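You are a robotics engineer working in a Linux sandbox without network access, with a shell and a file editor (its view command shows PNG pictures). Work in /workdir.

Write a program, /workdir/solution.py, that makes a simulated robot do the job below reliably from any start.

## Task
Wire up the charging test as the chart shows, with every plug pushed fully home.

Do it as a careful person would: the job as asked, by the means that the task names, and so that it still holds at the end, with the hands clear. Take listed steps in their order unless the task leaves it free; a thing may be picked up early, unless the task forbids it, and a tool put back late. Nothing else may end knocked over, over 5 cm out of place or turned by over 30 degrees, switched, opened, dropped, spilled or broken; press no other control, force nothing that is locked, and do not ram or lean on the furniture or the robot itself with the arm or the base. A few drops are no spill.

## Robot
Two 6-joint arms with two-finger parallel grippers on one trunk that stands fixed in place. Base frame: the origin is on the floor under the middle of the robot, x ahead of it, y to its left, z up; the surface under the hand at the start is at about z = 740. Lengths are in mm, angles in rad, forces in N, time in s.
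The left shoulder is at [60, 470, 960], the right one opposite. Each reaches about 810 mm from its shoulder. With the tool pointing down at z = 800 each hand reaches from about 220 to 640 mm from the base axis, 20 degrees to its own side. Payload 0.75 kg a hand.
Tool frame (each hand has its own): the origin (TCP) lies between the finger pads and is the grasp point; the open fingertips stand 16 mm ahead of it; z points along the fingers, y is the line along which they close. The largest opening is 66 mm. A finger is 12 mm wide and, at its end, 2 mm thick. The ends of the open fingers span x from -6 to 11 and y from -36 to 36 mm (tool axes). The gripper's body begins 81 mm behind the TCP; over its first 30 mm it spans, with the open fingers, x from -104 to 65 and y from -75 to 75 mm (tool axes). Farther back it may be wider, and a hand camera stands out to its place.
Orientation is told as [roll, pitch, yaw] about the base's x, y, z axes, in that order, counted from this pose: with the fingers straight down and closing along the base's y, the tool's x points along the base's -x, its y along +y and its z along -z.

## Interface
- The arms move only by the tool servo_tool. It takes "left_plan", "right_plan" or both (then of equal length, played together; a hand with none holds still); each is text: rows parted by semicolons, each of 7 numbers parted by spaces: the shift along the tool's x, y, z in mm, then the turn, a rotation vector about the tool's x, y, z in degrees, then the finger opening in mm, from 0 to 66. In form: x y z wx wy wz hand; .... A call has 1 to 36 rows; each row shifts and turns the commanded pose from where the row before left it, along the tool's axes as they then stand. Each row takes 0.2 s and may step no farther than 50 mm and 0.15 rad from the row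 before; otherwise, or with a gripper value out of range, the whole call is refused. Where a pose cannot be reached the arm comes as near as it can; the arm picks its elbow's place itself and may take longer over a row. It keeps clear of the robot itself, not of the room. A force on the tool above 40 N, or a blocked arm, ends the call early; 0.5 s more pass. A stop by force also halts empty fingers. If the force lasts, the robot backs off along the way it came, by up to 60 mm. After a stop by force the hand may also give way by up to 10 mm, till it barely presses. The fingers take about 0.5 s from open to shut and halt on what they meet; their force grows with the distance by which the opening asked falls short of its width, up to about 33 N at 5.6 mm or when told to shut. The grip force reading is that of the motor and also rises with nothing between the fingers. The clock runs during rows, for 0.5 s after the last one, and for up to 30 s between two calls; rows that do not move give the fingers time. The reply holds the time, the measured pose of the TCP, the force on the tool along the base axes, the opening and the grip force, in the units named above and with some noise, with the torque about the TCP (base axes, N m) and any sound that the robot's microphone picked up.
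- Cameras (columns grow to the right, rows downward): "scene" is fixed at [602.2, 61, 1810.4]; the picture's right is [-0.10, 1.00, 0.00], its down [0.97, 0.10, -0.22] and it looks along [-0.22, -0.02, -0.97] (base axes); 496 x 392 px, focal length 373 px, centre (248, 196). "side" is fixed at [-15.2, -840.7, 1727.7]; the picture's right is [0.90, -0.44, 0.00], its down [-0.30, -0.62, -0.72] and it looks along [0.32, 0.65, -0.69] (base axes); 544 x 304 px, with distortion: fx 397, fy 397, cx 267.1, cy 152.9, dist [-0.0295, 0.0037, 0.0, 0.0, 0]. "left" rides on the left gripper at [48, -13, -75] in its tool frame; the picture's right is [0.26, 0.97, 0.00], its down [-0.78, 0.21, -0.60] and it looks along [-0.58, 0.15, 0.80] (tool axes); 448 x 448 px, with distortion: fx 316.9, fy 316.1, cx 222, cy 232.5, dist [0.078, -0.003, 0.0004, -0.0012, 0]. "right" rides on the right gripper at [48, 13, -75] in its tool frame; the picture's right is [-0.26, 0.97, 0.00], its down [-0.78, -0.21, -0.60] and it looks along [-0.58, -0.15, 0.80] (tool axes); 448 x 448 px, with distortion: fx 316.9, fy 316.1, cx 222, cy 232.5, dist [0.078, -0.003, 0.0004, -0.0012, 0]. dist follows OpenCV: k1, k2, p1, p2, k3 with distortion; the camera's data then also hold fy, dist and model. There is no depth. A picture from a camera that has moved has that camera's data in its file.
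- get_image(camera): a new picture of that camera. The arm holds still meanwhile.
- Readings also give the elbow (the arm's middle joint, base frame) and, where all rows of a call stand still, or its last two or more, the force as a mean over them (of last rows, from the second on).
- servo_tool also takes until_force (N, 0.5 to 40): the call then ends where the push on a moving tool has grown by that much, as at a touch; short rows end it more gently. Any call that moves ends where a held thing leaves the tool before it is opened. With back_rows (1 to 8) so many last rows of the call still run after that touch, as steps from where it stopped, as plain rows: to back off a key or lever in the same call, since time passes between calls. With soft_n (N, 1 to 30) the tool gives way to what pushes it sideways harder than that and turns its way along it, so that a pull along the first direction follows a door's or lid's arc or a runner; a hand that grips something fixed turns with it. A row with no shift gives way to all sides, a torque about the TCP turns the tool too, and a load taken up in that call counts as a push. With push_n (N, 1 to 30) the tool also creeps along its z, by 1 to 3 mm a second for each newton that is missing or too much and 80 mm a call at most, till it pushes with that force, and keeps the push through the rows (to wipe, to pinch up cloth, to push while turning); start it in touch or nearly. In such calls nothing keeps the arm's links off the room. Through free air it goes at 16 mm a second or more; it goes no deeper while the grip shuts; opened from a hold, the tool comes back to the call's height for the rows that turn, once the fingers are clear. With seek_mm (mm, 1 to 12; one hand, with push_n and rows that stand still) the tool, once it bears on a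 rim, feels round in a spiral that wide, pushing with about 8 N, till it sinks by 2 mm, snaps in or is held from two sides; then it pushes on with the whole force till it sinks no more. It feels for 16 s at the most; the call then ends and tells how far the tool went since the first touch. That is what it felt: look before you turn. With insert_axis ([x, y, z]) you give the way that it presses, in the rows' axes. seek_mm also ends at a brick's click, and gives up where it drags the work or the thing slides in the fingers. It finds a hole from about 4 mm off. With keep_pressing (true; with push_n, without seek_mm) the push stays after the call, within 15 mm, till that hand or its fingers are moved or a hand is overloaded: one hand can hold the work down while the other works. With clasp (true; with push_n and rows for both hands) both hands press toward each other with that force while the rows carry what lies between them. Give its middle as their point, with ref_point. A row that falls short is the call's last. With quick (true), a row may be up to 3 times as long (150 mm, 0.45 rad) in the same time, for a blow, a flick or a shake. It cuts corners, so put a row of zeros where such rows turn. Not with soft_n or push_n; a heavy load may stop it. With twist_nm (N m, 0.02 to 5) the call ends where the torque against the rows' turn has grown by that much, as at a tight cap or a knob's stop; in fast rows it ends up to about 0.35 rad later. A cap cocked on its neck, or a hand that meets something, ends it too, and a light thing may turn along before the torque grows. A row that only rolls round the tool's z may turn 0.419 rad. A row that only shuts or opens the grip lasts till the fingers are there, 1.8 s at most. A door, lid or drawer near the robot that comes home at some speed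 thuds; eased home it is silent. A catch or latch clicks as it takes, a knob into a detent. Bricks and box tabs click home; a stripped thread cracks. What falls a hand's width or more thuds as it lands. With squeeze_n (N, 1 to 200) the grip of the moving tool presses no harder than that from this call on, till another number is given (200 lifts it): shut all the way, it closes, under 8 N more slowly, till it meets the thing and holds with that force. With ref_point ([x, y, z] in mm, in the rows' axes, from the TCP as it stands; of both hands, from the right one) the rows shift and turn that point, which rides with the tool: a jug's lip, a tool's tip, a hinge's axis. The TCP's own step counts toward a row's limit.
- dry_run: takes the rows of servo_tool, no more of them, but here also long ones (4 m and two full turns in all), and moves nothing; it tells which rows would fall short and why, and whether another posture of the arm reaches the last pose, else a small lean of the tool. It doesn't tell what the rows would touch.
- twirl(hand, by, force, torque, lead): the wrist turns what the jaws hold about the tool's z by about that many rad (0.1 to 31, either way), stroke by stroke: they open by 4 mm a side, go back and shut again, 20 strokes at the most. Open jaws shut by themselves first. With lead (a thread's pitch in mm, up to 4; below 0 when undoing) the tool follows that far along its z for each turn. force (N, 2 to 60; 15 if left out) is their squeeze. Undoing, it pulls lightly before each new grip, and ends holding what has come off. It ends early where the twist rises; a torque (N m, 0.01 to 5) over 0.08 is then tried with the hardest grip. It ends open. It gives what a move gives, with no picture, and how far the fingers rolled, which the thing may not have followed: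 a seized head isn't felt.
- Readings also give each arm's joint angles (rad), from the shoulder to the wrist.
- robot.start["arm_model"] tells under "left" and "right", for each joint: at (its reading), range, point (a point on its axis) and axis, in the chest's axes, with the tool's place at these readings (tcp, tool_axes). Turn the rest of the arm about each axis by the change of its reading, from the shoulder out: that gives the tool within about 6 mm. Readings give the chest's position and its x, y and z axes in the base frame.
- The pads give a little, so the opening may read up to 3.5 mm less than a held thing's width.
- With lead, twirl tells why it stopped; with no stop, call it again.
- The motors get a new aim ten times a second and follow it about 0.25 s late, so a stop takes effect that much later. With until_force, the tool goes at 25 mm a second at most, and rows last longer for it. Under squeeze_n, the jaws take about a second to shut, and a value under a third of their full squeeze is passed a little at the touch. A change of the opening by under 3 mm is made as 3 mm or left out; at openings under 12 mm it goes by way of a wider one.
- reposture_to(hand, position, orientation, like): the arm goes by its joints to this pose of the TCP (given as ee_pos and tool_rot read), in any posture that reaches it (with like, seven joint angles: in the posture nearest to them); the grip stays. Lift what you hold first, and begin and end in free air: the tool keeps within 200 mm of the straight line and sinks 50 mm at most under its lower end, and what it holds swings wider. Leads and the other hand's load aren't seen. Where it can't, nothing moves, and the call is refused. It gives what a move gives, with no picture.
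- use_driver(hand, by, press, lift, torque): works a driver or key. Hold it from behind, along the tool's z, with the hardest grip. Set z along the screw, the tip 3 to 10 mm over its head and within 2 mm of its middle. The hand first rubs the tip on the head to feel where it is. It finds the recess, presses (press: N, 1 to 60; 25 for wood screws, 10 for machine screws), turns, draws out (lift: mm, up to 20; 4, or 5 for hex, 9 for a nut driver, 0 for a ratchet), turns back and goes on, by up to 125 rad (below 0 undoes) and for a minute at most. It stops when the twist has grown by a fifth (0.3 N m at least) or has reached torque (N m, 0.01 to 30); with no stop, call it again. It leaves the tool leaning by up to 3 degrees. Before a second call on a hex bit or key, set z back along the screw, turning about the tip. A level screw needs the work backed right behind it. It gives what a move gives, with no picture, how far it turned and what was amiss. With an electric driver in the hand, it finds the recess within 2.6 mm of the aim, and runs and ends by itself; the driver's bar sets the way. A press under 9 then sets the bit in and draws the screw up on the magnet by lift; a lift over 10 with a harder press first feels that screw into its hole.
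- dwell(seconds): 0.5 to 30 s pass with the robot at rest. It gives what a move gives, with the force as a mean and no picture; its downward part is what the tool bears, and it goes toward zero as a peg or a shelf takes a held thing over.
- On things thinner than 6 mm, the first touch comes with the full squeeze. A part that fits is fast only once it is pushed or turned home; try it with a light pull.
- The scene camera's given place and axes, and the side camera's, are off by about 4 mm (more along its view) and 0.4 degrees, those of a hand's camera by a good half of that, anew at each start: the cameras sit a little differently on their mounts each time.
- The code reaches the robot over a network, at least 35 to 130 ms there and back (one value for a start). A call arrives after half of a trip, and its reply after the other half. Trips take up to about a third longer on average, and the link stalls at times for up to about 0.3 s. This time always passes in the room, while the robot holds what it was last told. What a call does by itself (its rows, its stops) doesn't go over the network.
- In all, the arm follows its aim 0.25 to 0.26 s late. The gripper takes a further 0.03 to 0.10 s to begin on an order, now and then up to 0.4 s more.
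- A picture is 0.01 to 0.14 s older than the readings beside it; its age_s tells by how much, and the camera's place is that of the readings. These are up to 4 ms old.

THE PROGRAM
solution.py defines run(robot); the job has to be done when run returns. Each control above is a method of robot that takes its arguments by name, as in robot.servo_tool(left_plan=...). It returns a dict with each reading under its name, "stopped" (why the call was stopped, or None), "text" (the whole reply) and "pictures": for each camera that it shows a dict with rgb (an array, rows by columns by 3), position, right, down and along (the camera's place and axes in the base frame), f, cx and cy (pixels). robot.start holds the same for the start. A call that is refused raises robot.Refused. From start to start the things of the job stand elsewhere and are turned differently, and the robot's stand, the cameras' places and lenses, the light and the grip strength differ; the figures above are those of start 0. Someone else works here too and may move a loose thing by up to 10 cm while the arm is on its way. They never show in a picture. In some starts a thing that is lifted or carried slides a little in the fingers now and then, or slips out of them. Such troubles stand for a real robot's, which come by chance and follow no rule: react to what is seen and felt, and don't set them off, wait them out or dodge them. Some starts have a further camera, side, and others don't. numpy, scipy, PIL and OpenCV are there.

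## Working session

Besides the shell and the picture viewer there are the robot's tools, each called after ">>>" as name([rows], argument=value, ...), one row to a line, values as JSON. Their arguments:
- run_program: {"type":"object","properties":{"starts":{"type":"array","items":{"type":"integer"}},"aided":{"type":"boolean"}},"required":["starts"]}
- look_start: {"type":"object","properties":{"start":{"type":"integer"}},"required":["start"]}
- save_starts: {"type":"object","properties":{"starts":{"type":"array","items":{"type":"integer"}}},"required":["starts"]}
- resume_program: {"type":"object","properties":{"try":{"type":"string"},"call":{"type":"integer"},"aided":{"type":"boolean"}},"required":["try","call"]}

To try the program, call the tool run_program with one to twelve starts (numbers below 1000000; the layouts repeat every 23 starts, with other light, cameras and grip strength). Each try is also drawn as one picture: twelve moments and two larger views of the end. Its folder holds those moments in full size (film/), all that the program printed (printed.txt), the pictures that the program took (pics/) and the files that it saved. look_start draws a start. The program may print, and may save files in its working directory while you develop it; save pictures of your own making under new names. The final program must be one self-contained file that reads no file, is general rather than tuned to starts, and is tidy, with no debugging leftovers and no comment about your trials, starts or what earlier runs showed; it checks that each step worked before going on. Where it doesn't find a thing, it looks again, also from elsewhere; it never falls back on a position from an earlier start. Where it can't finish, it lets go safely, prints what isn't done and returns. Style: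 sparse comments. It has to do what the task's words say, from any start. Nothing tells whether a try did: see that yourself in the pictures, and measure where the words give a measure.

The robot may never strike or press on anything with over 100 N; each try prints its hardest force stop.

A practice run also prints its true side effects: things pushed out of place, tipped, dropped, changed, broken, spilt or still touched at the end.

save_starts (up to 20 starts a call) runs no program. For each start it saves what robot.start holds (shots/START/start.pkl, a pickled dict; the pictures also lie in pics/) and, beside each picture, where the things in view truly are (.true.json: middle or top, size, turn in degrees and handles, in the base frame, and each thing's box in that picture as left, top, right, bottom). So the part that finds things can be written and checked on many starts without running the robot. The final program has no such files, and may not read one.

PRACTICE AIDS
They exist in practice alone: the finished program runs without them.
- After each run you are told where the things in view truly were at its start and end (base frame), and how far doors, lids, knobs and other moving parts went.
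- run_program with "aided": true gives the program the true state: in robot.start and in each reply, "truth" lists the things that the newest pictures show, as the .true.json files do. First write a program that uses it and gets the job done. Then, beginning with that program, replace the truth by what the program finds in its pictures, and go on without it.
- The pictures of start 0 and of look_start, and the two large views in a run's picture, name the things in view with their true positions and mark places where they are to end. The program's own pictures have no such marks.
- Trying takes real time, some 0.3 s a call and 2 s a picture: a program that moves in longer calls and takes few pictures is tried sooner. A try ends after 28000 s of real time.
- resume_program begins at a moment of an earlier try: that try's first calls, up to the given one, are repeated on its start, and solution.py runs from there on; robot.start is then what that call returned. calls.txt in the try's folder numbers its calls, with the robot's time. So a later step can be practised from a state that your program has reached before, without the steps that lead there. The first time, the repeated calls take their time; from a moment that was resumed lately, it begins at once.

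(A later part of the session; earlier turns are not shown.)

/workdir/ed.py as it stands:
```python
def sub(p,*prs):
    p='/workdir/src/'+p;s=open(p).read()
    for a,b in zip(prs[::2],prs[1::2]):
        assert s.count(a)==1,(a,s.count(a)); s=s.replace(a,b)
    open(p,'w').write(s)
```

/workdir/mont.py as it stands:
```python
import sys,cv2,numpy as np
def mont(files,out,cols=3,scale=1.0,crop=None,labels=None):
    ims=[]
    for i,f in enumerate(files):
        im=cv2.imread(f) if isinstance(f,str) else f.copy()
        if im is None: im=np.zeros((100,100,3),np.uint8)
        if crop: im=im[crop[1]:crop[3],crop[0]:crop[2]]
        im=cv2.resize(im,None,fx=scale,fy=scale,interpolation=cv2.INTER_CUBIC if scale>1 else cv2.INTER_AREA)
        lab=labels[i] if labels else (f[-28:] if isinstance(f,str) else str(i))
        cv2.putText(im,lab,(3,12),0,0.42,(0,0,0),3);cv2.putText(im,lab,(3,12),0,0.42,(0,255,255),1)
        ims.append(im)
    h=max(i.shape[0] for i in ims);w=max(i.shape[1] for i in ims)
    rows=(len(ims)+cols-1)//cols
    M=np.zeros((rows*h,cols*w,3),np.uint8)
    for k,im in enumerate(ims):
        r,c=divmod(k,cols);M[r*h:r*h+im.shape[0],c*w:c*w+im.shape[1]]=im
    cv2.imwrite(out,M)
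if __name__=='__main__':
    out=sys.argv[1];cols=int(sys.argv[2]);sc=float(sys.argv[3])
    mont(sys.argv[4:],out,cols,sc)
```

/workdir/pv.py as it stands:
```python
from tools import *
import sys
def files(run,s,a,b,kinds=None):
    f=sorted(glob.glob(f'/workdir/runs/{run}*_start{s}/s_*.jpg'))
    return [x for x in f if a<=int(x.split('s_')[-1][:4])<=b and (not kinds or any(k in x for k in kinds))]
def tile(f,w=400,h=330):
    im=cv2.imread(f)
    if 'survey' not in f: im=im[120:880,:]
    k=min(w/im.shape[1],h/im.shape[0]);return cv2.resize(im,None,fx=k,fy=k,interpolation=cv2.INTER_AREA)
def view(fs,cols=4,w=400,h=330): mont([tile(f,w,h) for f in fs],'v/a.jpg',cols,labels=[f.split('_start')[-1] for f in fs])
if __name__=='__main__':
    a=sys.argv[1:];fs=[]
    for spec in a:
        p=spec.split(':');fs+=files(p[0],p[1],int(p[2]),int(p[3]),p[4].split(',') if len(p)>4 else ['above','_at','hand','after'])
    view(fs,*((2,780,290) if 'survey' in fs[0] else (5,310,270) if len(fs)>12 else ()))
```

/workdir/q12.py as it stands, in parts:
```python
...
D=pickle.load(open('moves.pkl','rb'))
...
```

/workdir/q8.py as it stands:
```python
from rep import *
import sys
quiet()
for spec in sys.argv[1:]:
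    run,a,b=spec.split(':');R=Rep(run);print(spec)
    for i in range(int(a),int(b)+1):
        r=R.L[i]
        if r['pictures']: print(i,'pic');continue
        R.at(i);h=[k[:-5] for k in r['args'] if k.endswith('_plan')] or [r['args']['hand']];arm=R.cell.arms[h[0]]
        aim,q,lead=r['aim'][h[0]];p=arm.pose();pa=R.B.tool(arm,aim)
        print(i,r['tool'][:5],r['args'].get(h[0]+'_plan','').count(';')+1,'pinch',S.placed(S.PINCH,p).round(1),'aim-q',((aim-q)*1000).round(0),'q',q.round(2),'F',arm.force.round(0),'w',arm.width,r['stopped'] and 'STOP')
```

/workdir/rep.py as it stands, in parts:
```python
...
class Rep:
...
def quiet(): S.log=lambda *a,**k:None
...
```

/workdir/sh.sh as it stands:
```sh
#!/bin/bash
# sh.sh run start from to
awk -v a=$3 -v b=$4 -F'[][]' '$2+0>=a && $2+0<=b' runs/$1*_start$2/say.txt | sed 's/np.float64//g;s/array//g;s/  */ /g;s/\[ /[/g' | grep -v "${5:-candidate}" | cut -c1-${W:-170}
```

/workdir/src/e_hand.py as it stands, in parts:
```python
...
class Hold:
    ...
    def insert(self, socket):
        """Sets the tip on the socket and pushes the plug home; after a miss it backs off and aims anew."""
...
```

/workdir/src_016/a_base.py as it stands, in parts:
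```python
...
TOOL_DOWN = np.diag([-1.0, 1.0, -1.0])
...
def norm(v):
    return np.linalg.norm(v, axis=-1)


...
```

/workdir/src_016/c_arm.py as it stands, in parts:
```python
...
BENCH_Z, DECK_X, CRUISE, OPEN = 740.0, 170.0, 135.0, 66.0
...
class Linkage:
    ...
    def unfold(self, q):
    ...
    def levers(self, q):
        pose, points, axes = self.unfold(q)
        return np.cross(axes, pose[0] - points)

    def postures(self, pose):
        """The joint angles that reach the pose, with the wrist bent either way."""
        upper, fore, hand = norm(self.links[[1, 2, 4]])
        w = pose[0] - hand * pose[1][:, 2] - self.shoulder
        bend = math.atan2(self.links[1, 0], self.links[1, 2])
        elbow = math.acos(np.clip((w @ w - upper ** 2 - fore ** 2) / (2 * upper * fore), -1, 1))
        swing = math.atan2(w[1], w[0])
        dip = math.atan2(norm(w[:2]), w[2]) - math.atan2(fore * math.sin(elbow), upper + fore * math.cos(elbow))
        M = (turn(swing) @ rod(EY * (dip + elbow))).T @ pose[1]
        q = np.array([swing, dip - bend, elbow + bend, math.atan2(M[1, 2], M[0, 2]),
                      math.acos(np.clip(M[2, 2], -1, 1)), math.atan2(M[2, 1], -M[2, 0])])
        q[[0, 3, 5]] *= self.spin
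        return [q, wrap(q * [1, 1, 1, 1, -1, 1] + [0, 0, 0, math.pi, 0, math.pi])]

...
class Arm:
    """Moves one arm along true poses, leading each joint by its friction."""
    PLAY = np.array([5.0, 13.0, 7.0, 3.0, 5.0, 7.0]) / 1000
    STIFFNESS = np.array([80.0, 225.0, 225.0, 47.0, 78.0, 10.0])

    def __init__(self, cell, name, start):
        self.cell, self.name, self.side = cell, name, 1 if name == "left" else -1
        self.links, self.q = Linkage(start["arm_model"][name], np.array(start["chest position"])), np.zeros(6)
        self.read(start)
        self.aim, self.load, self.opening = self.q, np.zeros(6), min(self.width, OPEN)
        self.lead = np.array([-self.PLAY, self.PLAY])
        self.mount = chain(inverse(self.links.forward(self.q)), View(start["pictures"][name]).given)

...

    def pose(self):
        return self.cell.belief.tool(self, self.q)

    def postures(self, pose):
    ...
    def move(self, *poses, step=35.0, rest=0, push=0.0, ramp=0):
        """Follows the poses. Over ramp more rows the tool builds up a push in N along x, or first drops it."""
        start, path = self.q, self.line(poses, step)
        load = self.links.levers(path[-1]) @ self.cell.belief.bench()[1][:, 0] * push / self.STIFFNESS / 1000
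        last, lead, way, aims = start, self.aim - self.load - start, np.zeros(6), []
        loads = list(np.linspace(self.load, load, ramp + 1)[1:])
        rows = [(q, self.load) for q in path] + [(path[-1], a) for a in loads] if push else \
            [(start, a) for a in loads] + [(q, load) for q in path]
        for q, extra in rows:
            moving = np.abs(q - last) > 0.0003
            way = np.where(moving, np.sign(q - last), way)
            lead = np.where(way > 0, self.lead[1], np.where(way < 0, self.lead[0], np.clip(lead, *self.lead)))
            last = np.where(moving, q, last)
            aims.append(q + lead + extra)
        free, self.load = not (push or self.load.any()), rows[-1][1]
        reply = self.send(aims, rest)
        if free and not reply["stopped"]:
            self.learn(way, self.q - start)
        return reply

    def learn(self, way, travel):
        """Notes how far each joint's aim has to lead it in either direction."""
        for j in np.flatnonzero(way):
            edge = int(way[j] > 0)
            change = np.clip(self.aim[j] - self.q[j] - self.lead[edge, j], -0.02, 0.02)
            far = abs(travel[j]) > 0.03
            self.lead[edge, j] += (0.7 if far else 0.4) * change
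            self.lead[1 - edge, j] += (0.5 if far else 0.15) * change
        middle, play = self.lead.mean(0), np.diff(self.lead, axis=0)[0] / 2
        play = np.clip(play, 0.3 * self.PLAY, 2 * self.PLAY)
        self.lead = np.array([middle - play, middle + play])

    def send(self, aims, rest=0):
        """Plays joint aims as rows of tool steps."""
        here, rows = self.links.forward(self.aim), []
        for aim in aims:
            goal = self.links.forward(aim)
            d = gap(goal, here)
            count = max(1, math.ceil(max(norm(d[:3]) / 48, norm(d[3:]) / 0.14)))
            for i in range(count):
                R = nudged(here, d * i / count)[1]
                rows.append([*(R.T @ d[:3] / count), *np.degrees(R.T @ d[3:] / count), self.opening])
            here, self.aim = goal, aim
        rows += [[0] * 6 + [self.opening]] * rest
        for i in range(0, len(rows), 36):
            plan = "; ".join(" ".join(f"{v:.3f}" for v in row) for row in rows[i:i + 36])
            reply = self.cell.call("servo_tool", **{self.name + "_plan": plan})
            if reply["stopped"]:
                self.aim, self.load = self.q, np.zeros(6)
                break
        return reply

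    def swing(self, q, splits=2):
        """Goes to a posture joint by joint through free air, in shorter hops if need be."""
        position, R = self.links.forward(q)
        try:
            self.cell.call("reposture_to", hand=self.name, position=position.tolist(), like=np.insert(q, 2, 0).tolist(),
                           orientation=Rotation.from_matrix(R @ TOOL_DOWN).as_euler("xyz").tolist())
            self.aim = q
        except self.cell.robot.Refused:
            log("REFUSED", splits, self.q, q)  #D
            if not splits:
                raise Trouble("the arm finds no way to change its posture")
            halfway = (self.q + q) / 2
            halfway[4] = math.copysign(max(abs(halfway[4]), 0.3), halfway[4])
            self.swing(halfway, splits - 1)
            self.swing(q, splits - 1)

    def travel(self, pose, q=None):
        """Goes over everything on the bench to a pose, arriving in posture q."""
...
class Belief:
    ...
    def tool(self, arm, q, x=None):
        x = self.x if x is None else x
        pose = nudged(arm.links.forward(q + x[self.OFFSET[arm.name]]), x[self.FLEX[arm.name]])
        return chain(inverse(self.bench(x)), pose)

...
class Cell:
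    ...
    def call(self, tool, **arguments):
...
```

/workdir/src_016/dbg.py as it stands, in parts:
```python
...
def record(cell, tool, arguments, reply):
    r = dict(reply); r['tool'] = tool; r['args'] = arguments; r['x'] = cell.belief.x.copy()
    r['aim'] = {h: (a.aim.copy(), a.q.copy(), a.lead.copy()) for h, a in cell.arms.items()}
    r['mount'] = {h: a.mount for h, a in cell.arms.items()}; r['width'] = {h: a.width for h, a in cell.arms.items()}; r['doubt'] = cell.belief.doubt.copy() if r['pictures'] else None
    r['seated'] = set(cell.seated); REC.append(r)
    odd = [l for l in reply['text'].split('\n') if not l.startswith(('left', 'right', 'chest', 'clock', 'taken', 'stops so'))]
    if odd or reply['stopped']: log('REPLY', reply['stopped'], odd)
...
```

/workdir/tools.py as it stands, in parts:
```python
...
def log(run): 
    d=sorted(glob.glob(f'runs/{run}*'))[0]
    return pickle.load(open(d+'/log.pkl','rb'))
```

```bash
cd /workdir && python3 q8.py 017_start13:112:147 | grep -v pic | cut -c1-170; python3 q8.py 017_start13:701:712 | grep -v pic | cut -c1-170; python3 - <<'E'
from tools import log
L=log('017_start13')
for i in (113,115,120,125,702):print(i,[l for l in L[i]['text'].split('\n') if not l.startswith(('left','right','chest'))])
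E
```

```text
017_start13:112:147
112 repos 1 pinch [-148.6  163.5  114.9] aim-q [ -713.  -567.   279. -2190.  2345.  1266.] q [ 1.32  0.32  2.    2.27 -0.95 -1.21] F [-1.  5.  0.] w 66.0 None
113 servo 4 pinch [-148.6  161.1   57.1] aim-q [  5.  61. -19. -62.  27.  82.] q [ 1.32  0.46  2.02  2.15 -0.85 -1.03] F [-1.  0.  3.] w 27.0 None
115 servo 2 pinch [-131.4  163.5   28. ] aim-q [ -3.  59. -34. -62.  23.  82.] q [ 1.27  0.54  2.    2.09 -0.8  -0.98] F [-2.  4.  2.] w 27.0 None
116 servo 1 pinch [-132.9  158.6   24.3] aim-q [  6.  56. -28. -69.  28.  87.] q [ 1.28  0.56  1.99  2.08 -0.8  -0.97] F [-1.  4.  3.] w 27.0 None
117 servo 1 pinch [-132.7  158.4   21.5] aim-q [  6.  55. -30. -65.  30.  82.] q [ 1.28  0.57  1.99  2.07 -0.8  -0.96] F [-1.  4.  3.] w 27.0 None
118 servo 7 pinch [-125.5  159.9    8.4] aim-q [ -4.  60. -39. -66.  20.  88.] q [ 1.26  0.61  1.98  2.03 -0.77 -0.94] F [-2.  3.  4.] w 27.0 None
119 servo 1 pinch [-123.5  161.5    4.2] aim-q [  9.  58. -42. -57.  13.  69.] q [ 1.26  0.62  1.98  2.01 -0.77 -0.91] F [-1.  5.  3.] w 27.0 None
120 servo 1 pinch [-123.   159.4    4.4] aim-q [  9.  59. -41. -56.  14.  72.] q [ 1.26  0.62  1.97  2.01 -0.77 -0.91] F [0. 5. 2.] w 27.0 None
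122 servo 2 pinch [-122.8  158.5    4.5] aim-q [  7.  57. -39. -52.  16.  65.] q [ 1.26  0.63  1.97  2.   -0.78 -0.9 ] F [-1.  4.  2.] w 11.8 None
124 servo 7 pinch [-121.3  154.6   71.9] aim-q [  6.  30. -22. -56.  30.  74.] q [ 1.26  0.45  1.97  2.15 -0.86 -1.13] F [ 0.  0. -4.] w 11.8 None
125 servo 6 pinch [-50.5 166.1  30.4] aim-q [  1.  56. -37. -65.  19.  84.] q [ 1.07  0.58  1.9   2.03 -0.69 -1.17] F [-3.  5.  2.] w 11.8 None
127 servo 3 pinch [-29.5 165.1  32.7] aim-q [  0.  51. -32. -72.  25.  82.] q [ 1.03  0.6   1.85  2.06 -0.69 -1.25] F [-3.  5.  2.] w 11.8 None
129 servo 1 pinch [-24.8 160.8  40.1] aim-q [ -1.  29. -34. -66.  19.  85.] q [ 1.02  0.59  1.85  2.03 -0.68 -1.22] F [-0. -2. -3.] w 11.8 None
130 servo 7 pinch [-20.4 165.7  33.5] aim-q [-39.  48. -44. -82.  11.  78.] q [ 1.01  0.61  1.84  2.04 -0.68 -1.25] F [-17.   6.   5.] w 11.8 None
131 servo 3 pinch [-20.1 165.7  33.2] aim-q [-65.  49. -47. -92.  16.  74.] q [ 1.01  0.61  1.83  2.04 -0.68 -1.26] F [-21.   5.   7.] w 11.8 None
132 servo 3 pinch [-20.  165.9  33.1] aim-q [-82.  49. -54. -98.  11.  77.] q [ 1.01  0.61  1.84  2.04 -0.68 -1.27] F [-26.   7.   8.] w 11.8 None
133 servo 6 pinch [-30.6 163.5  33.9] aim-q [ -5.  52. -36. -62.  23.  73.] q [ 1.03  0.6   1.85  2.04 -0.69 -1.22] F [-3.  5.  2.] w 11.8 None
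135 servo 1 pinch [-27.5 161.3  37.4] aim-q [ -5.  28. -38. -59.  19.  70.] q [ 1.03  0.59  1.85  2.04 -0.68 -1.24] F [-1. -0. -5.] w 11.8 None
136 servo 8 pinch [-20.1 164.9  34.7] aim-q [-41.  49. -44. -81.  12.  77.] q [ 1.01  0.61  1.83  2.05 -0.68 -1.25] F [-15.   6.   4.] w 11.8 None
137 servo 3 pinch [-19.7 165.1  34.2] aim-q [-68.  49. -49. -90.  15.  75.] q [ 1.01  0.61  1.83  2.05 -0.69 -1.26] F [-24.   6.   9.] w 11.8 None
138 servo 3 pinch [-19.7 165.4  34.1] aim-q [ -85.   49.  -53. -101.   13.   86.] q [ 1.01  0.61  1.83  2.05 -0.69 -1.28] F [-29.   8.   8.] w 11.8 None
139 servo 6 pinch [-29.3 165.6  34.2] aim-q [ -2.  55. -41. -58.  22.  71.] q [ 1.03  0.6   1.86  2.04 -0.69 -1.22] F [-4.  4.  2.] w 11.8 None
141 servo 1 pinch [-26.  163.   34.5] aim-q [ -5.  48. -37. -51.  23.  64.] q [ 1.02  0.6   1.84  2.04 -0.69 -1.24] F [-3.  4.  2.] w 11.8 None
142 servo 7 pinch [-19.4 162.1  38.3] aim-q [-43.  21. -37. -89.  18.  85.] q [ 1.01  0.6   1.82  2.07 -0.69 -1.28] F [-13.   3.  -3.] w 11.8 None
143 servo 3 pinch [-13.6 163.8  36.6] aim-q [-59.  40. -38. -83.  18.  77.] q [ 1.    0.61  1.81  2.07 -0.69 -1.29] F [-16.   4.   1.] w 11.8 None
144 servo 5 pinch [-14.  163.2  36.4] aim-q [  3.  44. -21. -61.  27.  80.] q [ 1.    0.62  1.8   2.07 -0.7  -1.29] F [ 1. -1.  1.] w 11.8 None
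145 servo 2 pinch [-15.4 163.2  34.8] aim-q [  3.  44. -25. -64.  18.  78.] q [ 1.    0.62  1.81  2.07 -0.69 -1.29] F [ 1. -2. -0.] w 23.8 None
146 servo 4 pinch [-38.1 165.2  61.8] aim-q [  9.  21.  -6. -63.  32.  79.] q [ 1.05  0.53  1.86  2.14 -0.75 -1.34] F [ 4. -6. -4.] w 23.8 None
017_start13:701:712
701 repos 1 pinch [ -45.1 -125.7  113.9] aim-q [ -699.  -633.   178. -2101.  1902.  1634.] q [ 1.    0.28  2.06  2.09 -0.69 -1.34] F [-2. -4.  1.] w 66.0 None
702 servo 3 pinch [ -41.1 -115.3   61.6] aim-q [ -5.  -6. -12. -20.   2.  21.] q [ 1.    0.43  2.05  1.91 -0.62 -1.11] F [-3. -4.  2.] w 21.8 None
704 servo 9 pinch [-147.    -1.5   58. ] aim-q [  4.  52. -10. -50.  22.  64.] q [ 1.35  0.55  1.85  2.08 -0.79 -1.13] F [1. 2. 2.] w 24.8 None
706 servo 2 pinch [-127.2    2.4   31.6] aim-q [ -3.  51. -28. -49.  18.  64.] q [ 1.31  0.63  1.81  2.02 -0.73 -1.09] F [-1. -5.  2.] w 24.8 None
707 servo 1 pinch [-126.2    4.3   27.6] aim-q [  6.  49. -19. -57.  22.  75.] q [ 1.31  0.64  1.8   2.01 -0.73 -1.09] F [-2. -5.  4.] w 24.8 None
708 servo 1 pinch [-127.5    1.1   23.6] aim-q [  6.  54. -13. -53.  18.  67.] q [ 1.31  0.65  1.81  2.   -0.73 -1.08] F [-0.  1.  2.] w 24.8 None
709 servo 7 pinch [-121.5    1.7    8.9] aim-q [ -5.  53. -30. -53.  12.  70.] q [ 1.29  0.69  1.79  1.98 -0.71 -1.06] F [-1. -4.  3.] w 24.8 None
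710 servo 1 pinch [-120.     0.     6.9] aim-q [ -5.  54. -28. -53.  12.  68.] q [ 1.29  0.7   1.79  1.98 -0.72 -1.06] F [-2. -4.  2.] w 24.8 None
711 servo 1 pinch [-120.2   -0.4    5.7] aim-q [ -6.  53. -28. -57.  19.  71.] q [ 1.29  0.7   1.79  1.98 -0.72 -1.06] F [-2. -4.  3.] w 24.8 None
113 ['clock: 170.3', 'stops so far: 2']
115 ['clock: 171.8', 'stops so far: 2']
120 ['clock: 177.1', 'stops so far: 2']
125 ['clock: 182.3', 'stops so far: 2']
702 ['clock: 1063.2', 'stops so far: 2']
```

```bash
cd /workdir && cat > q13.py <<'E'
from q12 import *
from scipy.optimize import least_squares
clean=[]
for key,v in D.items():
    ok=False;seg=[]
    for m in v+[dict(tool='x',stop=False)]:
        if m['tool']!='servo_tool' or m['stop']:
            if ok and seg and np.abs([x['y'][1]+15 for x in seg]).max()<30 and abs(np.median([x['y'][0] for x in seg]))<7: clean+=seg
            ok=not m['stop'];seg=[];continue
        if m['free']: m['key']=key;seg.append(m)
print(len(clean))
for j in range(6):
    ms=[m for m in clean if m['way'][j]*m['dq'][j]>1.0]
    y=np.array([m['y'][j] for m in ms]);s=np.array([m['way'][j] for m in ms]);G=np.array([m['G'][j] for m in ms]);sp=np.array([m['sp'][j] for m in ms]);dq=np.abs([m['dq'][j] for m in ms])
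    spa=np.array([m['sp'].max() for m in ms]);rest=np.array([np.abs(m['aims'][-1]-m['aims'][-2]).max()<1e-5 for m in ms])
    def f(p,G=G,s=s): g=G@p[:3];return g+s*(p[3]+p[4]*np.abs(g))+p[5]
    sl=spa<40
    r=least_squares(lambda p:np.r_[(f(p)-y)[sl],0.01*p],[10,10,10,4,.3,0],loss='soft_l1');e=y-f(r.x)
    print(j,sl.sum(),r.x.round(2).tolist(),'sd %.1f'%e[sl].std())
    for name,x,bins in (('dq',dq,[1,3,6,12,25,50,100,1e4]),('sp',sp,[0,3,6,12,25,50,80,1e4])):
        print('   ',name,' '.join('%d:%d %.1f±%.1f |'%(a,((x>=a)&(x<b)).sum(),(e*s)[(x>=a)&(x<b)].mean(),(e*s)[(x>=a)&(x<b)].std()) for a,b in zip(bins,bins[1:]) if ((x>=a)&(x<b)).sum()>3))
    print('    rest',[(k,'%.1f±%.1f'%((e*s)[rest==k].mean(),(e*s)[rest==k].std())) for k in (0,1)],'per arm w',np.array([np.median((e*s)[[m['key']==k for m in ms]]) for k in sorted({m['key'] for m in ms})]))
E
python3 q13.py
```

```text
2325
0 465 [-0.0, -0.0, -0.0, 4.82, -0.0, -0.08] sd 4.0
    dq 1:111 1.3±6.1 | 3:140 0.5±2.4 | 6:133 -0.9±3.4 | 12:95 -0.3±3.8 | 25:249 -0.3±3.2 | 50:181 -0.8±3.1 | 100:1032 -1.2±3.5 |
    sp 0:364 -0.9±2.8 | 3:145 -0.1±2.4 | 6:284 -0.0±3.1 | 12:451 -0.1±4.1 | 25:396 -1.2±3.5 | 50:192 -1.9±4.1 | 80:109 -1.7±4.7 |
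    rest [(0, '0.4±4.5'), (1, '-1.0±3.3')] per arm w [-1.1 -1.6 -0.5 -0.8 -0.8 -0.1 -1.  -2.6 -1.1  0.1 -0.9  1.4 -1.6 -1.1 -0.2 -0.9 -2.   0.2 -1.2  0.4]
1 473 [36.58, -2.74, 34.18, 3.47, 0.49, -1.31] sd 3.0
    dq 1:55 -1.0±3.9 | 3:81 -1.0±2.8 | 6:78 0.2±3.0 | 12:65 -0.5±3.1 | 25:148 -0.6±3.5 | 50:244 0.5±3.4 | 100:1325 -0.5±4.4 |
    sp 0:59 -1.3±3.2 | 3:65 -0.2±3.3 | 6:122 -0.4±3.1 | 12:307 -0.8±3.4 | 25:586 -0.3±3.7 | 50:429 -0.2±3.8 | 80:428 -0.1±5.6 |
    rest [(0, '0.2±3.6'), (1, '-0.6±4.3')] per arm w [-0.7 -0.4 -0.5 -1.4 -0.5 -0.5 -0.8  0.2  0.7  0.2  0.1 -3.2  0.7  0.1 -0.7  0.1  0.7 -0.6 -0.3 -0.3]
2 497 [0.0, -74.94, 66.79, 6.89, 0.09, -0.35] sd 4.8
    dq 1:53 -0.4±5.5 | 3:70 1.1±5.6 | 6:140 0.9±4.5 | 12:212 0.3±4.4 | 25:146 -0.8±5.6 | 50:229 0.4±4.7 | 100:1047 0.0±7.9 |
    sp 0:105 -1.6±4.4 | 3:91 0.4±4.3 | 6:115 0.1±4.9 | 12:474 -0.2±5.1 | 25:386 0.2±5.5 | 50:267 -0.4±6.5 | 80:459 0.9±9.8 |
    rest [(0, '0.9±5.3'), (1, '-0.2±7.3')] per arm w [ 1.  -0.1 -1.2  0.4 -0.7  0.8  0.7  0.  -0.5  0.9  1.2  3.1 -0.6  0.5 -0.3 -0.3  0.3 -1.5 -0.1 -0.8]
3 520 [-0.0, -0.0, 105.65, 1.46, 0.09, 0.24] sd 6.2
    dq 1:47 2.1±4.8 | 3:86 1.9±5.4 | 6:109 0.4±5.0 | 12:185 0.0±6.1 | 25:184 0.6±5.8 | 50:274 1.9±5.9 | 100:1239 1.3±6.2 |
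    sp 0:108 -0.6±4.0 | 3:170 -0.5±3.9 | 6:286 0.3±4.6 | 12:580 0.7±4.6 | 25:568 0.7±4.2 | 50:184 2.5±6.4 | 80:228 6.0±11.5 |
    rest [(0, '3.0±8.6'), (1, '0.6±4.5')] per arm w [-0.1  0.6  0.5  0.1  1.1  1.4 -0.   1.3  1.3  0.1 -0.  -1.3  2.2  0.7  0.7  0.1  0.   1.3  0.6  1.1]
4 490 [0.0, 0.0, 39.05, 0.56, 1.25, -0.46] sd 4.0
    dq 1:59 1.0±3.5 | 3:84 0.7±4.3 | 6:134 -0.2±3.5 | 12:157 -0.6±4.5 | 25:234 0.2±4.5 | 50:301 0.8±4.6 | 100:1027 0.6±5.1 |
    sp 0:136 -0.9±3.3 | 3:152 -0.7±4.5 | 6:249 -0.4±4.1 | 12:419 0.3±4.6 | 25:592 0.5±4.2 | 50:189 1.1±4.9 | 80:259 2.0±6.5 |
    rest [(0, '0.9±4.4'), (1, '0.2±4.9')] per arm w [ 0.3 -0.   0.   0.7  0.2  0.2  0.8  0.   0.6 -0.6  1.3  2.4  0.   0.9  1.   0.   0.5  2.2  0.9  0.2]
5 497 [-0.0, -0.0, -0.0, 4.7, -0.0, -0.3] sd 7.0
    dq 1:38 1.7±5.3 | 3:60 1.2±4.2 | 6:116 1.1±5.9 | 12:143 -0.2±7.2 | 25:148 0.1±8.1 | 50:174 2.7±8.9 | 100:1440 1.5±6.1 |
    sp 0:101 -1.6±4.7 | 3:71 -1.5±6.2 | 6:129 0.4±5.5 | 12:268 0.7±6.8 | 25:278 1.0±6.8 | 50:467 1.6±5.7 | 80:805 2.3±7.0 |
    rest [(0, '2.4±8.6'), (1, '0.9±5.5')] per arm w [ 1.   0.8  0.8  3.1  0.9  1.8  1.1 -0.7 -0.2  1.8  0.1 -2.6  2.   0.2  0.5  1.7  0.7  1.7  2.3  0.7]
```

```bash
cd /workdir && cat > q14.py <<'E'
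from q12 import *
from scipy.optimize import minimize
from rep import Rep,S,quiet
quiet();R=Rep('017_start1')
seq=[]
for key,v in D.items():
    for m in v:
        arm=R.cell.arms[key[1]];m['J']=arm.links.levers(m['q']);m['g']=m['G']@[1,1,1.5];m['small']=np.abs(m['dq']).max()<120 and m['pinch'][2]<60
        m['tr']=np.abs(m['dq']).max()/1000
    seq.append(v)
def run(p,j,out=None):
    c,w0,w1,b,q0,q1,r0,r1,s0,kw,miss=p;E=[]
    for v in seq:
        x,P,dw=0.,100.,0.
        for m in v:
            g=m['g'][j]
            if m['tool']!='servo_tool': x,P=0.,s0*s0;continue
            if m['stop']: x,P=-c*g,100.;continue
            P+=q0**2+q1**2*min(m['tr'],1)
            s=m['way'][j]
            if not m['free'] or not s: continue
            e=m['y'][j]-(x+b+c*g+s*(w0+dw+w1*abs(g)))
            moved=s*m['dq'][j]>1
            if m['small'] and moved:
                E.append(e)
                if out is not None: out.setdefault(id(m),[m,np.zeros(6),np.zeros(6)]);out[id(m)][1][j]=e;out[id(m)][2][j]=m['y'][j]-1000*m['lead'][int(s>0),j]
            if not moved and e*s<0: continue
            Rn=r0**2+(r1*m['sp'].max()/100)**2
            P+=max(0,e*e-9*(P+Rn))*miss
            K=P/(P+Rn);x+=K*e;P*=1-K
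            dw+=kw*s*np.clip(e,-5,5)*m['small']
    E=np.array(E);return np.sqrt(np.mean(np.minimum(E*E,225)))
out={};res=[]
for j,p0 in enumerate([(0,4.8,0),(17,3.5,9),(20,5,6),(70,1.5,5),(30,1,20),(0,5,0)]):
    full=lambda z:np.r_[z[:3],z[3],z[4:9],0.0,1.0]
    z0=np.r_[p0,0,1,2,3,3,2]
    r=minimize(lambda z:run(full(z),j)+1e-5*np.sum((z-z0)**2),z0,method='Powell',options=dict(maxfev=350,xtol=.05,ftol=1e-3));run(full(r.x),j,out)
    print(j,r.x.round(1),'%.2f'%r.fun,'start %.2f'%run(full(z0),j),'kw %.2f'%run(np.r_[r.x,0.05,1],j),flush=True)
n=np.array([o[1]@o[0]['J']/1000 for o in out.values()]);o=np.array([o[2]@o[0]['J']/1000 for o in out.values()])
print(len(n),'new',np.percentile(np.abs(n),[50,90],axis=0).round(2).tolist(),'old',np.percentile(np.abs(o),[50,90],axis=0).round(2).tolist())
E
time python3 q14.py
```

```text
0 [-0.   4.6 -0.   0.8 -0.2  3.1  3.8  1.2  3. ] 3.40 start 3.44 kw 3.41
1 [17.8  2.6  9.4  0.  -0.3  2.   2.8  0.8  0.6] 3.09 start 3.21 kw 3.11
2 [17.7  5.5  6.2  0.   0.   2.8  5.2 -0.7  1. ] 5.08 start 5.27 kw 5.09
3 [79.   3.   4.9 -0.1  0.   0.9  9.4  1.4  1.8] 6.52 start 7.16 kw 6.52
4 [35.5  1.4 22.9  0.   0.   1.2  3.4  0.9  0.4] 4.02 start 4.15 kw 4.05
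5 [ 0.   5.9 -0.   0.1  0.   1.3 10.7  5.4  2.6] 6.76 start 7.35 kw 6.79
582 new [[0.66, 0.67, 0.65], [1.85, 1.98, 2.02]] old [[0.72, 0.83, 0.93], [2.32, 2.53, 4.28]]
real	0m27.506s
user	0m27.546s
sys	0m0.144s
```

```bash
cd /workdir && python3 - <<'E'
from ed import sub
sub('c_arm.py','''    def postures(self, pose):
        """The joint angles that reach''','''    def weight(self, q):
        """A measure of the torque that the arm's own weight puts on each joint."""
        (_, R), points, axes = self.unfold(q)
        masses = np.array([points[1:3].mean(0), points[[2, 4]].mean(0), points[4] + 80 * R[:, 2]])
        borne = np.arange(3) >= np.array([0, 0, 1, 2, 2, 2])[:, None]
        return (np.cross(axes[:, None], masses - points[:, None])[..., 2] * borne) @ [1, 1, 1.5] / 1000

    def postures(self, pose):
        """The joint angles that reach''',
'''    PLAY = np.array([5.0, 13.0, 7.0, 3.0, 5.0, 7.0]) / 1000
''','''    # per joint: sag by weight, friction without and by weight, and the scatter of where it stops
    SAG, PLAY, LOADED, SCATTER = np.array([[0, 17.8, 17.7, 79, 35, 0], [4.7, 2.6, 5.5, 3, 1.4, 5.9],
                                           [0, 9.4, 6.2, 5, 23, 0], [3.8, 2.8, 5.2, 9.4, 3.4, 10.7]]) / 1000
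''',
'''        self.aim, self.load, self.opening = self.q, np.zeros(6), min(self.width, OPEN)
        self.lead = np.array([-self.PLAY, self.PLAY])
''','''        self.opening = min(self.width, OPEN)
        self.restart()
''',
'''    def pose(self):
        return self.cell.belief.tool(self, self.q)
''','''    def restart(self, aim=None):
        """Takes up the robot's commanded posture: the given one, or else the one it has sagged from."""
        self.aim = self.q + self.SAG * self.links.weight(self.q) if aim is None else aim
        self.load, self.bias, self.doubt = np.zeros(6), np.zeros(6), np.full(6, 0.008 if aim is None else 0.0015) ** 2

    def friction(self, q):
        """The middle and half the width of the band in which a joint's aim may lie without moving it."""
        weight = self.links.weight(q)
        return q + self.bias + self.SAG * weight, self.PLAY + self.LOADED * np.abs(weight)

    def pose(self):
        return self.cell.belief.tool(self, self.q)
''',
'''        last, lead, way, aims = start, self.aim - self.load - start, np.zeros(6), []
''','''        middle, play = self.friction(start)
        last, lead, way, aims = start, np.clip((self.aim - self.load - middle) / play, -1, 1), np.zeros(6), []
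''',
'''            way = np.where(moving, np.sign(q - last), way)
            lead = np.where(way > 0, self.lead[1], np.where(way < 0, self.lead[0], np.clip(lead, *self.lead)))
            last = np.where(moving, q, last)
            aims.append(q + lead + extra)
''','''            way, last = np.where(moving, np.sign(q - last), way), np.where(moving, q, last)
            middle, play = self.friction(q)
            aims.append(middle + play * np.where(way, way, lead) + extra)
''',
'''        if free and not reply["stopped"]:
''','''        if free and not reply["stopped"] and norm(self.force) < 14:
''',
'''        """Notes how far each joint's aim has to lead it in either direction."""
        for j in np.flatnonzero(way):
            edge = int(way[j] > 0)
            change = np.clip(self.aim[j] - self.q[j] - self.lead[edge, j], -0.02, 0.02)
            far = abs(travel[j]) > 0.03
            self.lead[edge, j] += (0.7 if far else 0.4) * change
            self.lead[1 - edge, j] += (0.5 if far else 0.15) * change
        middle, play = self.lead.mean(0), np.diff(self.lead, axis=0)[0] / 2
        play = np.clip(play, 0.3 * self.PLAY, 2 * self.PLAY)
        self.lead = np.array([middle - play, middle + play])
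''','''        """Follows the lasting part of what the joints fall short by."""
        middle, play = self.friction(self.q)
        error = self.aim - middle - way * play
        telling = (way * travel > 0.001) | (way * error > 0)
        self.doubt += 0.002 ** 2 * min(np.abs(travel).max() + 0.05, 1)
        self.doubt += telling * np.maximum(error ** 2 - 9 * (self.doubt + self.SCATTER ** 2), 0)
        gain = telling * self.doubt / (self.doubt + self.SCATTER ** 2)
        self.bias, self.doubt = self.bias + gain * error, self.doubt * (1 - gain)
''',
'''                self.aim, self.load = self.q, np.zeros(6)
''','''                self.restart()
''',
'''            self.cell.call("reposture_to", hand=self.name, position=position.tolist(), like=np.insert(q, 2, 0).tolist(),
                           orientation=Rotation.from_matrix(R @ TOOL_DOWN).as_euler("xyz").tolist())
            self.aim = q
''','''            reply = self.cell.call("reposture_to", hand=self.name, position=position.tolist(), like=np.insert(q, 2, 0).tolist(),
                                   orientation=Rotation.from_matrix(R @ TOOL_DOWN).as_euler("xyz").tolist())
            self.restart(None if reply["stopped"] else q)
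''')
sub('dbg.py','a.lead.copy()','np.array(a.friction(a.q)[0]-a.q+np.outer([-1,1],a.friction(a.q)[1]))')
E
python3 taps.py 016 017 | tail -45 | cut -c1-200; ./sh.sh 017 9 160 232 'candidate\|gap\|absorb\|REPLY' | cut -c1-150
```

```text
17 10 55 HUB IN r 40 0 miss from [-3.6 -1.1 -0.3] land [ 7.6 -6.4  1.7] [ 7.8  8.   8.1  8.3  8.5] q4 -0.6
17 10 64 HUB IN r 40 1 miss from [-4.  -0.9 -1. ] land [12.9 -9.5  3.4] [ 13.6  13.8  14.   12.8] q4 -0.6
17 10 186 HUB IN r 40 0 miss from [-4.   0.3  0.5] land [ 7.5 -6.6  2.2] [ 8.   8.3  8.5  8.6  7.3] q4 1.1
17 10 195 HUB IN r 40 1 miss from [-1.1 -1.2  4. ] land [ 7.2 -3.8  3.3] [ 7.5  7.6  7.8  6.8] q4 1.1
17 10 203 HUB IN r 40 2 miss from [-2.6  0.2  0.3] land [ 7.3 -4.9  2.2] [ 7.6  7.7  8.   8.1  7.2] q4 1.1
17 10 212 HUB IN r 40 3 miss from [-3.2  0.5  0.1] land [10.5 -7.5  1.9] [ 10.9  11.1  11.3  11.6  11.7] q4 1.1
17 13 77 HUB IN r 40 0 miss from [-4.8 -2.6 -2.4] land [ 6.7 -3.4  0.8] [ 7.   7.1  7.2  6.5] q4 0.9
17 13 85 HUB IN r 40 1 miss from [-1.1  0.4  4.2] land [ 7.5 -3.1  3.4] [  7.7   7.8  10.8  10.5] q4 0.9
17 13 379 SUPPLY OU r 40 0 miss from [-3.6 -0.8 -4. ] land [ 8.  -7.2  1.3] [ 8.5  8.4  8.5  8.6  8.8] q4 -1.2
17 13 721 HUB IN r 40 0 HIT  from [-3.3  3.1  3.9] land [ 1.9 -2.6 -2.6] [  6.  11.] q4 -0.9
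17 13 881 SUPPLY OU r 15 0 HIT  from [-4.2 -0.3  0.6] land [ 3.3 -1.1 -0.4] [  6.5  11.2] q4 1.1
17 3 151 HUB IN r 40 0 HIT  from [-3.8  0.4 -1. ] land [ 1.8 -3.2 -0.1] [  2.6   4.5  10.5] q4 -1.0
17 3 181 SUPPLY OU r 40 0 HIT  from [-3.4 -0.5  0.3] land [ 3.4 -0.9  0.1] [  6.1   7.6  10.7  12.6] q4 1.5
17 9 53 HUB IN r 40 0 HIT  from [-5.8  0.7 -1.8] land [ 3.5 -1.3  0.2] [  6.1   7.4  11.2] q4 -0.4
17 9 88 SUPPLY OU r 40 0 miss from [-3.6 -0.1  0.7] land [ 4.2 -4.6  1.9] [ 4.3  4.8  4.8  4.8  4.1] q4 -1.2
17 9 97 SUPPLY OU r 40 1 miss from [-2.5  1.   3.5] land [ 3.5 -1.6  1.3] [  3.8   4.3   4.4   8.5  20.9] q4 -1.2
17 9 180 SUPPLY OU r 40 0 miss from [-3.8  0.7  0.6] land [ 5.6 -4.8  2.2] [ 5.8  6.   5.8  5.9  5.8] q4 -0.5
17 9 189 SUPPLY OU r 40 1 miss from [ 0.   0.3  6.1] land [ 6.2 -3.1  4.2] [ 6.4  6.5  6.8  7.   6.2] q4 -0.5
17 9 198 SUPPLY OU r 40 2 miss from [-3.1  1.8  1.2] land [ 6.2 -2.   2.3] [ 6.4  6.4  6.6  6.7  6.6] q4 -0.5
17 9 207 SUPPLY OU r 40 3 miss from [-2.6  1.   1.3] land [ 6.7 -4.5  0.9] [ 6.9  7.   7.   7.   6.5] q4 -0.5
17 9 216 SUPPLY OU r 40 4 miss from [-3.3  1.8 -1.9] land [ 6.8 -4.1 -1.8] [ 7.1  7.2  7.2  7.3  7. ] q4 -0.5
17 9 225 SUPPLY OU r 40 5 HIT  from [-0.9  4.1  1.1] land [ 7.1 -1.6 -0.3] [  7.9  10.9  16.1] q4 -0.5
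round 17 0.5882352941176471
   right 10 [ 3.1 -1.2 -0.1] [ 0.8  1.   0.9]
16 7 517 METER OUT r 24 0 miss from [-4.2  0.7  0.7] land [ 0.9 -1.6 -0.1] [ 0.9  1.1] q4 -1.5
17 9 403 HUB 3 l 40 0 miss from [-4.5 -0.4  0.3] land [ 1.2  2.2  0.7] [ 1.4  1.5] q4 -0.8
17 9 488 HUB 1 l 40 0 miss from [-4.9 -1.7 -0.2] land [ 1.1  1.7 -0.2] [ 1.3  1.5] q4 -0.6
wide 25 0.88
   left 15 [ 2.7  0.2  0. ] [ 0.5  0.6  0.5]
   right 7 [ 2.6 -0.5 -0.4] [ 0.4  0.5  0.5]
16 0 133 GREEN pho l 15 0 miss from [-4.  -0.6  0.3] land [ 2.7  1.5  1.8] [ 2.8  2.9] q4 1.1
16 7 264 RED phone l 40 0 miss from [-3.9  1.3 -0.8] land [ 3.5  1.7  1.9] [ 3.8  4. ] q4 -0.6
17 13 130 GREEN pho l 40 0 miss from [-3.5 -2.7  4. ] land [ 0.8  2.2 -2.8] [ 1.1  1.2] q4 -0.9
17 13 136 GREEN pho l 40 1 miss from [-6.2 -2.3  1.2] land [ 1.2  1.4 -1.6] [ 1.5  1.5] q4 -0.9
17 13 464 RED phone l 40 0 miss from [-3.8  0.5 -1.8] land [ 2.7  2.   0.7] [ 2.9  3. ] q4 -0.6
17 13 826 METER IN r 40 0 miss from [-4.9 -1.4 -0.5] land [ 2.4 -0.4  1.9] [ 2.5  2.6] q4 -1.2
17 9 523 GREEN pho l 24 0 miss from [-4.8 -0.8  0.7] land [ 3.1  2.   1.5] [ 3.2  3.2] q4 0.6
17 9 529 GREEN pho l 24 1 miss from [-4.2 -0.5  0.7] land [ 2.8  2.6  1.4] [ 2.9  3.1] q4 0.6
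17 9 574 RED phone l 15 0 miss from [-3.5 -0.3  0.2] land [ 3.5  1.   2.1] [ 3.6  3.5] q4 0.7
17 9 580 RED phone l 15 1 miss from [-2.6 -1.4 -0.6] land [ 3.5  1.6  0.2] [ 3.7  3.7] q4 0.7
17 9 586 RED phone l 15 2 miss from [-3.9 -0.9  0.6] land [ 3.5  1.3  1.6] [ 3.6  3.6] q4 0.7
17 9 592 RED phone l 15 3 miss from [-5.4 -1.1  0.9] land [ 3.2  1.2  1.6] [ 3.6  3.6] q4 0.7
narrow 29 0.7586206896551724
   left 7 [ 2.1 -0.1  0.8] [ 0.5  0.4  0.4]
   right 15 [ 1.9 -0.4  0.8] [ 0.6  0.7  0.7]
[160] lead ('HUB IN', 0, 1.0) (([-31., -115.]), 16, 0.6) cost -20 margin 6
[160] ===== SUPPLY OUT
[160] direct ('0.1 0.7', (40, 0, -2, 7, 0))
[160] pick right round [-31.04 -115.44 5.48] 16 (40, 0, -2, 7, 0) mess 0.1 cost 0.7 out [0. 0. 0.] [0.84 0.43 1.78 2.25 -0.47 -1.88]
[164] above 0.78 True [1.11 -0.75 0.2 -1.18 -0.61 0.15]
[171] at miss 1.0 share 0.85 [-0.54 -0. 1.33 0.43 -0.02 0.79] [0.72 0.65 -0.01 -0.06 -0.05 0.11]
[172] width 9.9 11.0
[173] hand 0.89 [0.27 -0.77 0.38 -0.55 -0.17 0.81] w 9.9
[176] hand 1.00 [-0.08 0.23 -0.15 0.04 -0.68 -1.09] w 9.9
[178] hand 0.69 [-0.01 0.03 0.01 0. -0.4 -0.16] w 9.9
[178] wide 0.69 [-0.49 -0.01 -0. -0.29 -1.08 -0.25]
[180] tap aim [0. 0.] drift [0. 0.] from [-3.77 0.68 0.55] landed [5.63 -4.83 2.25] [-14. -5. 2.5]
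[181] press 15 [5.83 -4.96 2.06] [-21.2 -4.7 2.5]
[182] press 19 [5.95 -4.98 2.07] [-24.3 -3. 3.6]
[183] press 23 [5.75 -4.96 1.97] [-28.8 -3.6 4. ]
[184] press 27 [5.86 -4.89 1.88] [-30.3 -1. 2.8]
[185] press 31 [5.79 -3.68 2.32] [0.2 2.5 0.6]
[187] hand 0.94 [-0.05 0.1 -0.15 -0.02 0.39 -0.15] w 9.9
[189] tap aim [0. 0.] drift [-0.45 0.45] from [0. 0.33 6.06] landed [6.23 -3.09 4.15] [-12.8 -4.1 4.2]
[190] press 15 [6.41 -3.27 4.04] [-23.9 -6.6 3.2]
[191] press 19 [6.48 -3.44 4.11] [-23.5 -3.9 2.1]
[192] press 23 [6.76 -3.58 4.11] [-30.5 -6.5 2.5]
[193] press 27 [6.95 -3.6 4.11] [-34.6 -6. 3.9]
[194] press 31 [6.15 -2. 4.2 ] [0.1 2.3 0. ]
[196] hand 0.94 [-0. 0.01 0.02 -0.02 -0.29 -0.09] w 9.9
[198] tap aim [0. 0.] drift [-0.9 0.9] from [-3.11 1.81 1.25] landed [6.23 -2.05 2.29] [-13.1 -3.1 4.4]
[199] press 15 [6.41 -2.18 2.17] [-24.7 -8.5 5.2]
[200] press 19 [6.39 -2.31 2.13] [-26.7 -4.6 3.3]
[201] press 23 [6.59 -2.4 2.14] [-33. -7.4 3.9]
[202] press 27 [6.69 -2.46 2.07] [-35.4 -6.3 3.7]
[203] press 31 [6.61 -1.14 2.39] [2. 2.6 0.6]
[205] hand 0.81 [-0.03 0. -0.08 -0.05 0.24 -0.07] w 9.9
[207] tap aim [0. 1.] drift [-1.35 1.35] from [-2.57 1.04 1.34] landed [6.72 -4.45 0.88] [-14.2 -6. 2.8]
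[208] press 15 [6.87 -4.61 0.59] [-24.6 -8. 6.5]
[209] press 19 [6.96 -4.76 0.57] [-28.6 -7.8 6.1]
[210] press 23 [7.02 -4.79 0.47] [-31.1 -6.9 5.2]
[211] press 27 [6.98 -5.14 0.32] [-36.6 -8.1 5.3]
[212] press 31 [6.5 -3.71 0.43] [0.4 1.2 -0.8]
[214] hand 0.73 [0.25 0.08 0.76 0.01 -3.78 0.14] w 9.9
[216] tap aim [0. -1.] drift [-1.8 1.32] from [-3.26 1.8 -1.92] landed [6.81 -4.08 -1.77] [-12.1 -6.4 2.4]
[217] press 15 [7.06 -4.4 -2.03] [-23.6 -7.1 5.3]
[218] press 19 [7.24 -4.42 -2.2 ] [-30.8 -8.8 6.2]
[219] press 23 [7.18 -4.53 -2.26] [-34.7 -9.3 6. ]
[220] press 27 [7.35 -4.81 -2.35] [-37.8 -8.7 4.5]
[221] press 31 [6.96 -3.05 -2.07] [-0.3 0.3 0.7]
[223] hand 0.94 [-0.24 -0.03 -0.63 -0.01 3.49 -0. ] w 9.9
[225] tap aim [1.2 0. ] drift [-2.25 1.08] from [-0.9 4.1 1.09] landed [7.09 -1.56 -0.29] [-7.8 -3.4 0.2]
[226] press 15 [7.89 -1.51 -1.2 ] [-16.9 -1.7 -1.1]
[227] press 19 [10.95 -1.21 -1.89] [-16.2 -2.2 -3.1]
[228] press 23 [16.14 -1.38 -1.43] [-20.2 -0.4 -2.9]
[232] SEATED SUPPLY OUT
```

```bash
cd /workdir && python3 pv.py 017:1:415:440:survey 017:10:275:440:survey; ./sh.sh 017 1 430 440 'gap\|absorb' | head -12
```

```text
[435] candidate [-153. -124.] 0 [(0.97, np.True_), (0.97, np.True_)]
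[435] candidate [-158. -229.] 0 [(0.76, np.True_), (0.76, np.True_)]
[435] candidate [-107. 440.] 180 [(0.27, np.True_), (0.27, np.True_)]
[435] candidate [-66. 437.] 350 [(0.56, np.True_), (0.56, np.True_)]
[435] candidate [6. 439.] 0 [(0.59, np.True_), (0.59, np.True_)]
[435] candidate [23. 439.] 0 [(0.61, np.True_), (0.61, np.True_)]
[435] candidate [15. -269.] 180 [(0.07, np.True_), (0.07, np.True_)]
[435] candidate [22. -366.] 180 [(0.16, np.True_), (0.16, np.True_)]
[435] candidate [23. -367.] 180 [(0.15, np.True_), (0.15, np.True_)]
[435] candidate [23. -366.] 180 [(0.2, np.True_), (0.2, np.True_)]
[435] candidate [24. -367.] 180 [(0.11, np.True_), (0.11, np.True_)]
[435] candidate [24. -366.] 180 [(0.26, np.True_), (0.26, np.True_)]
```

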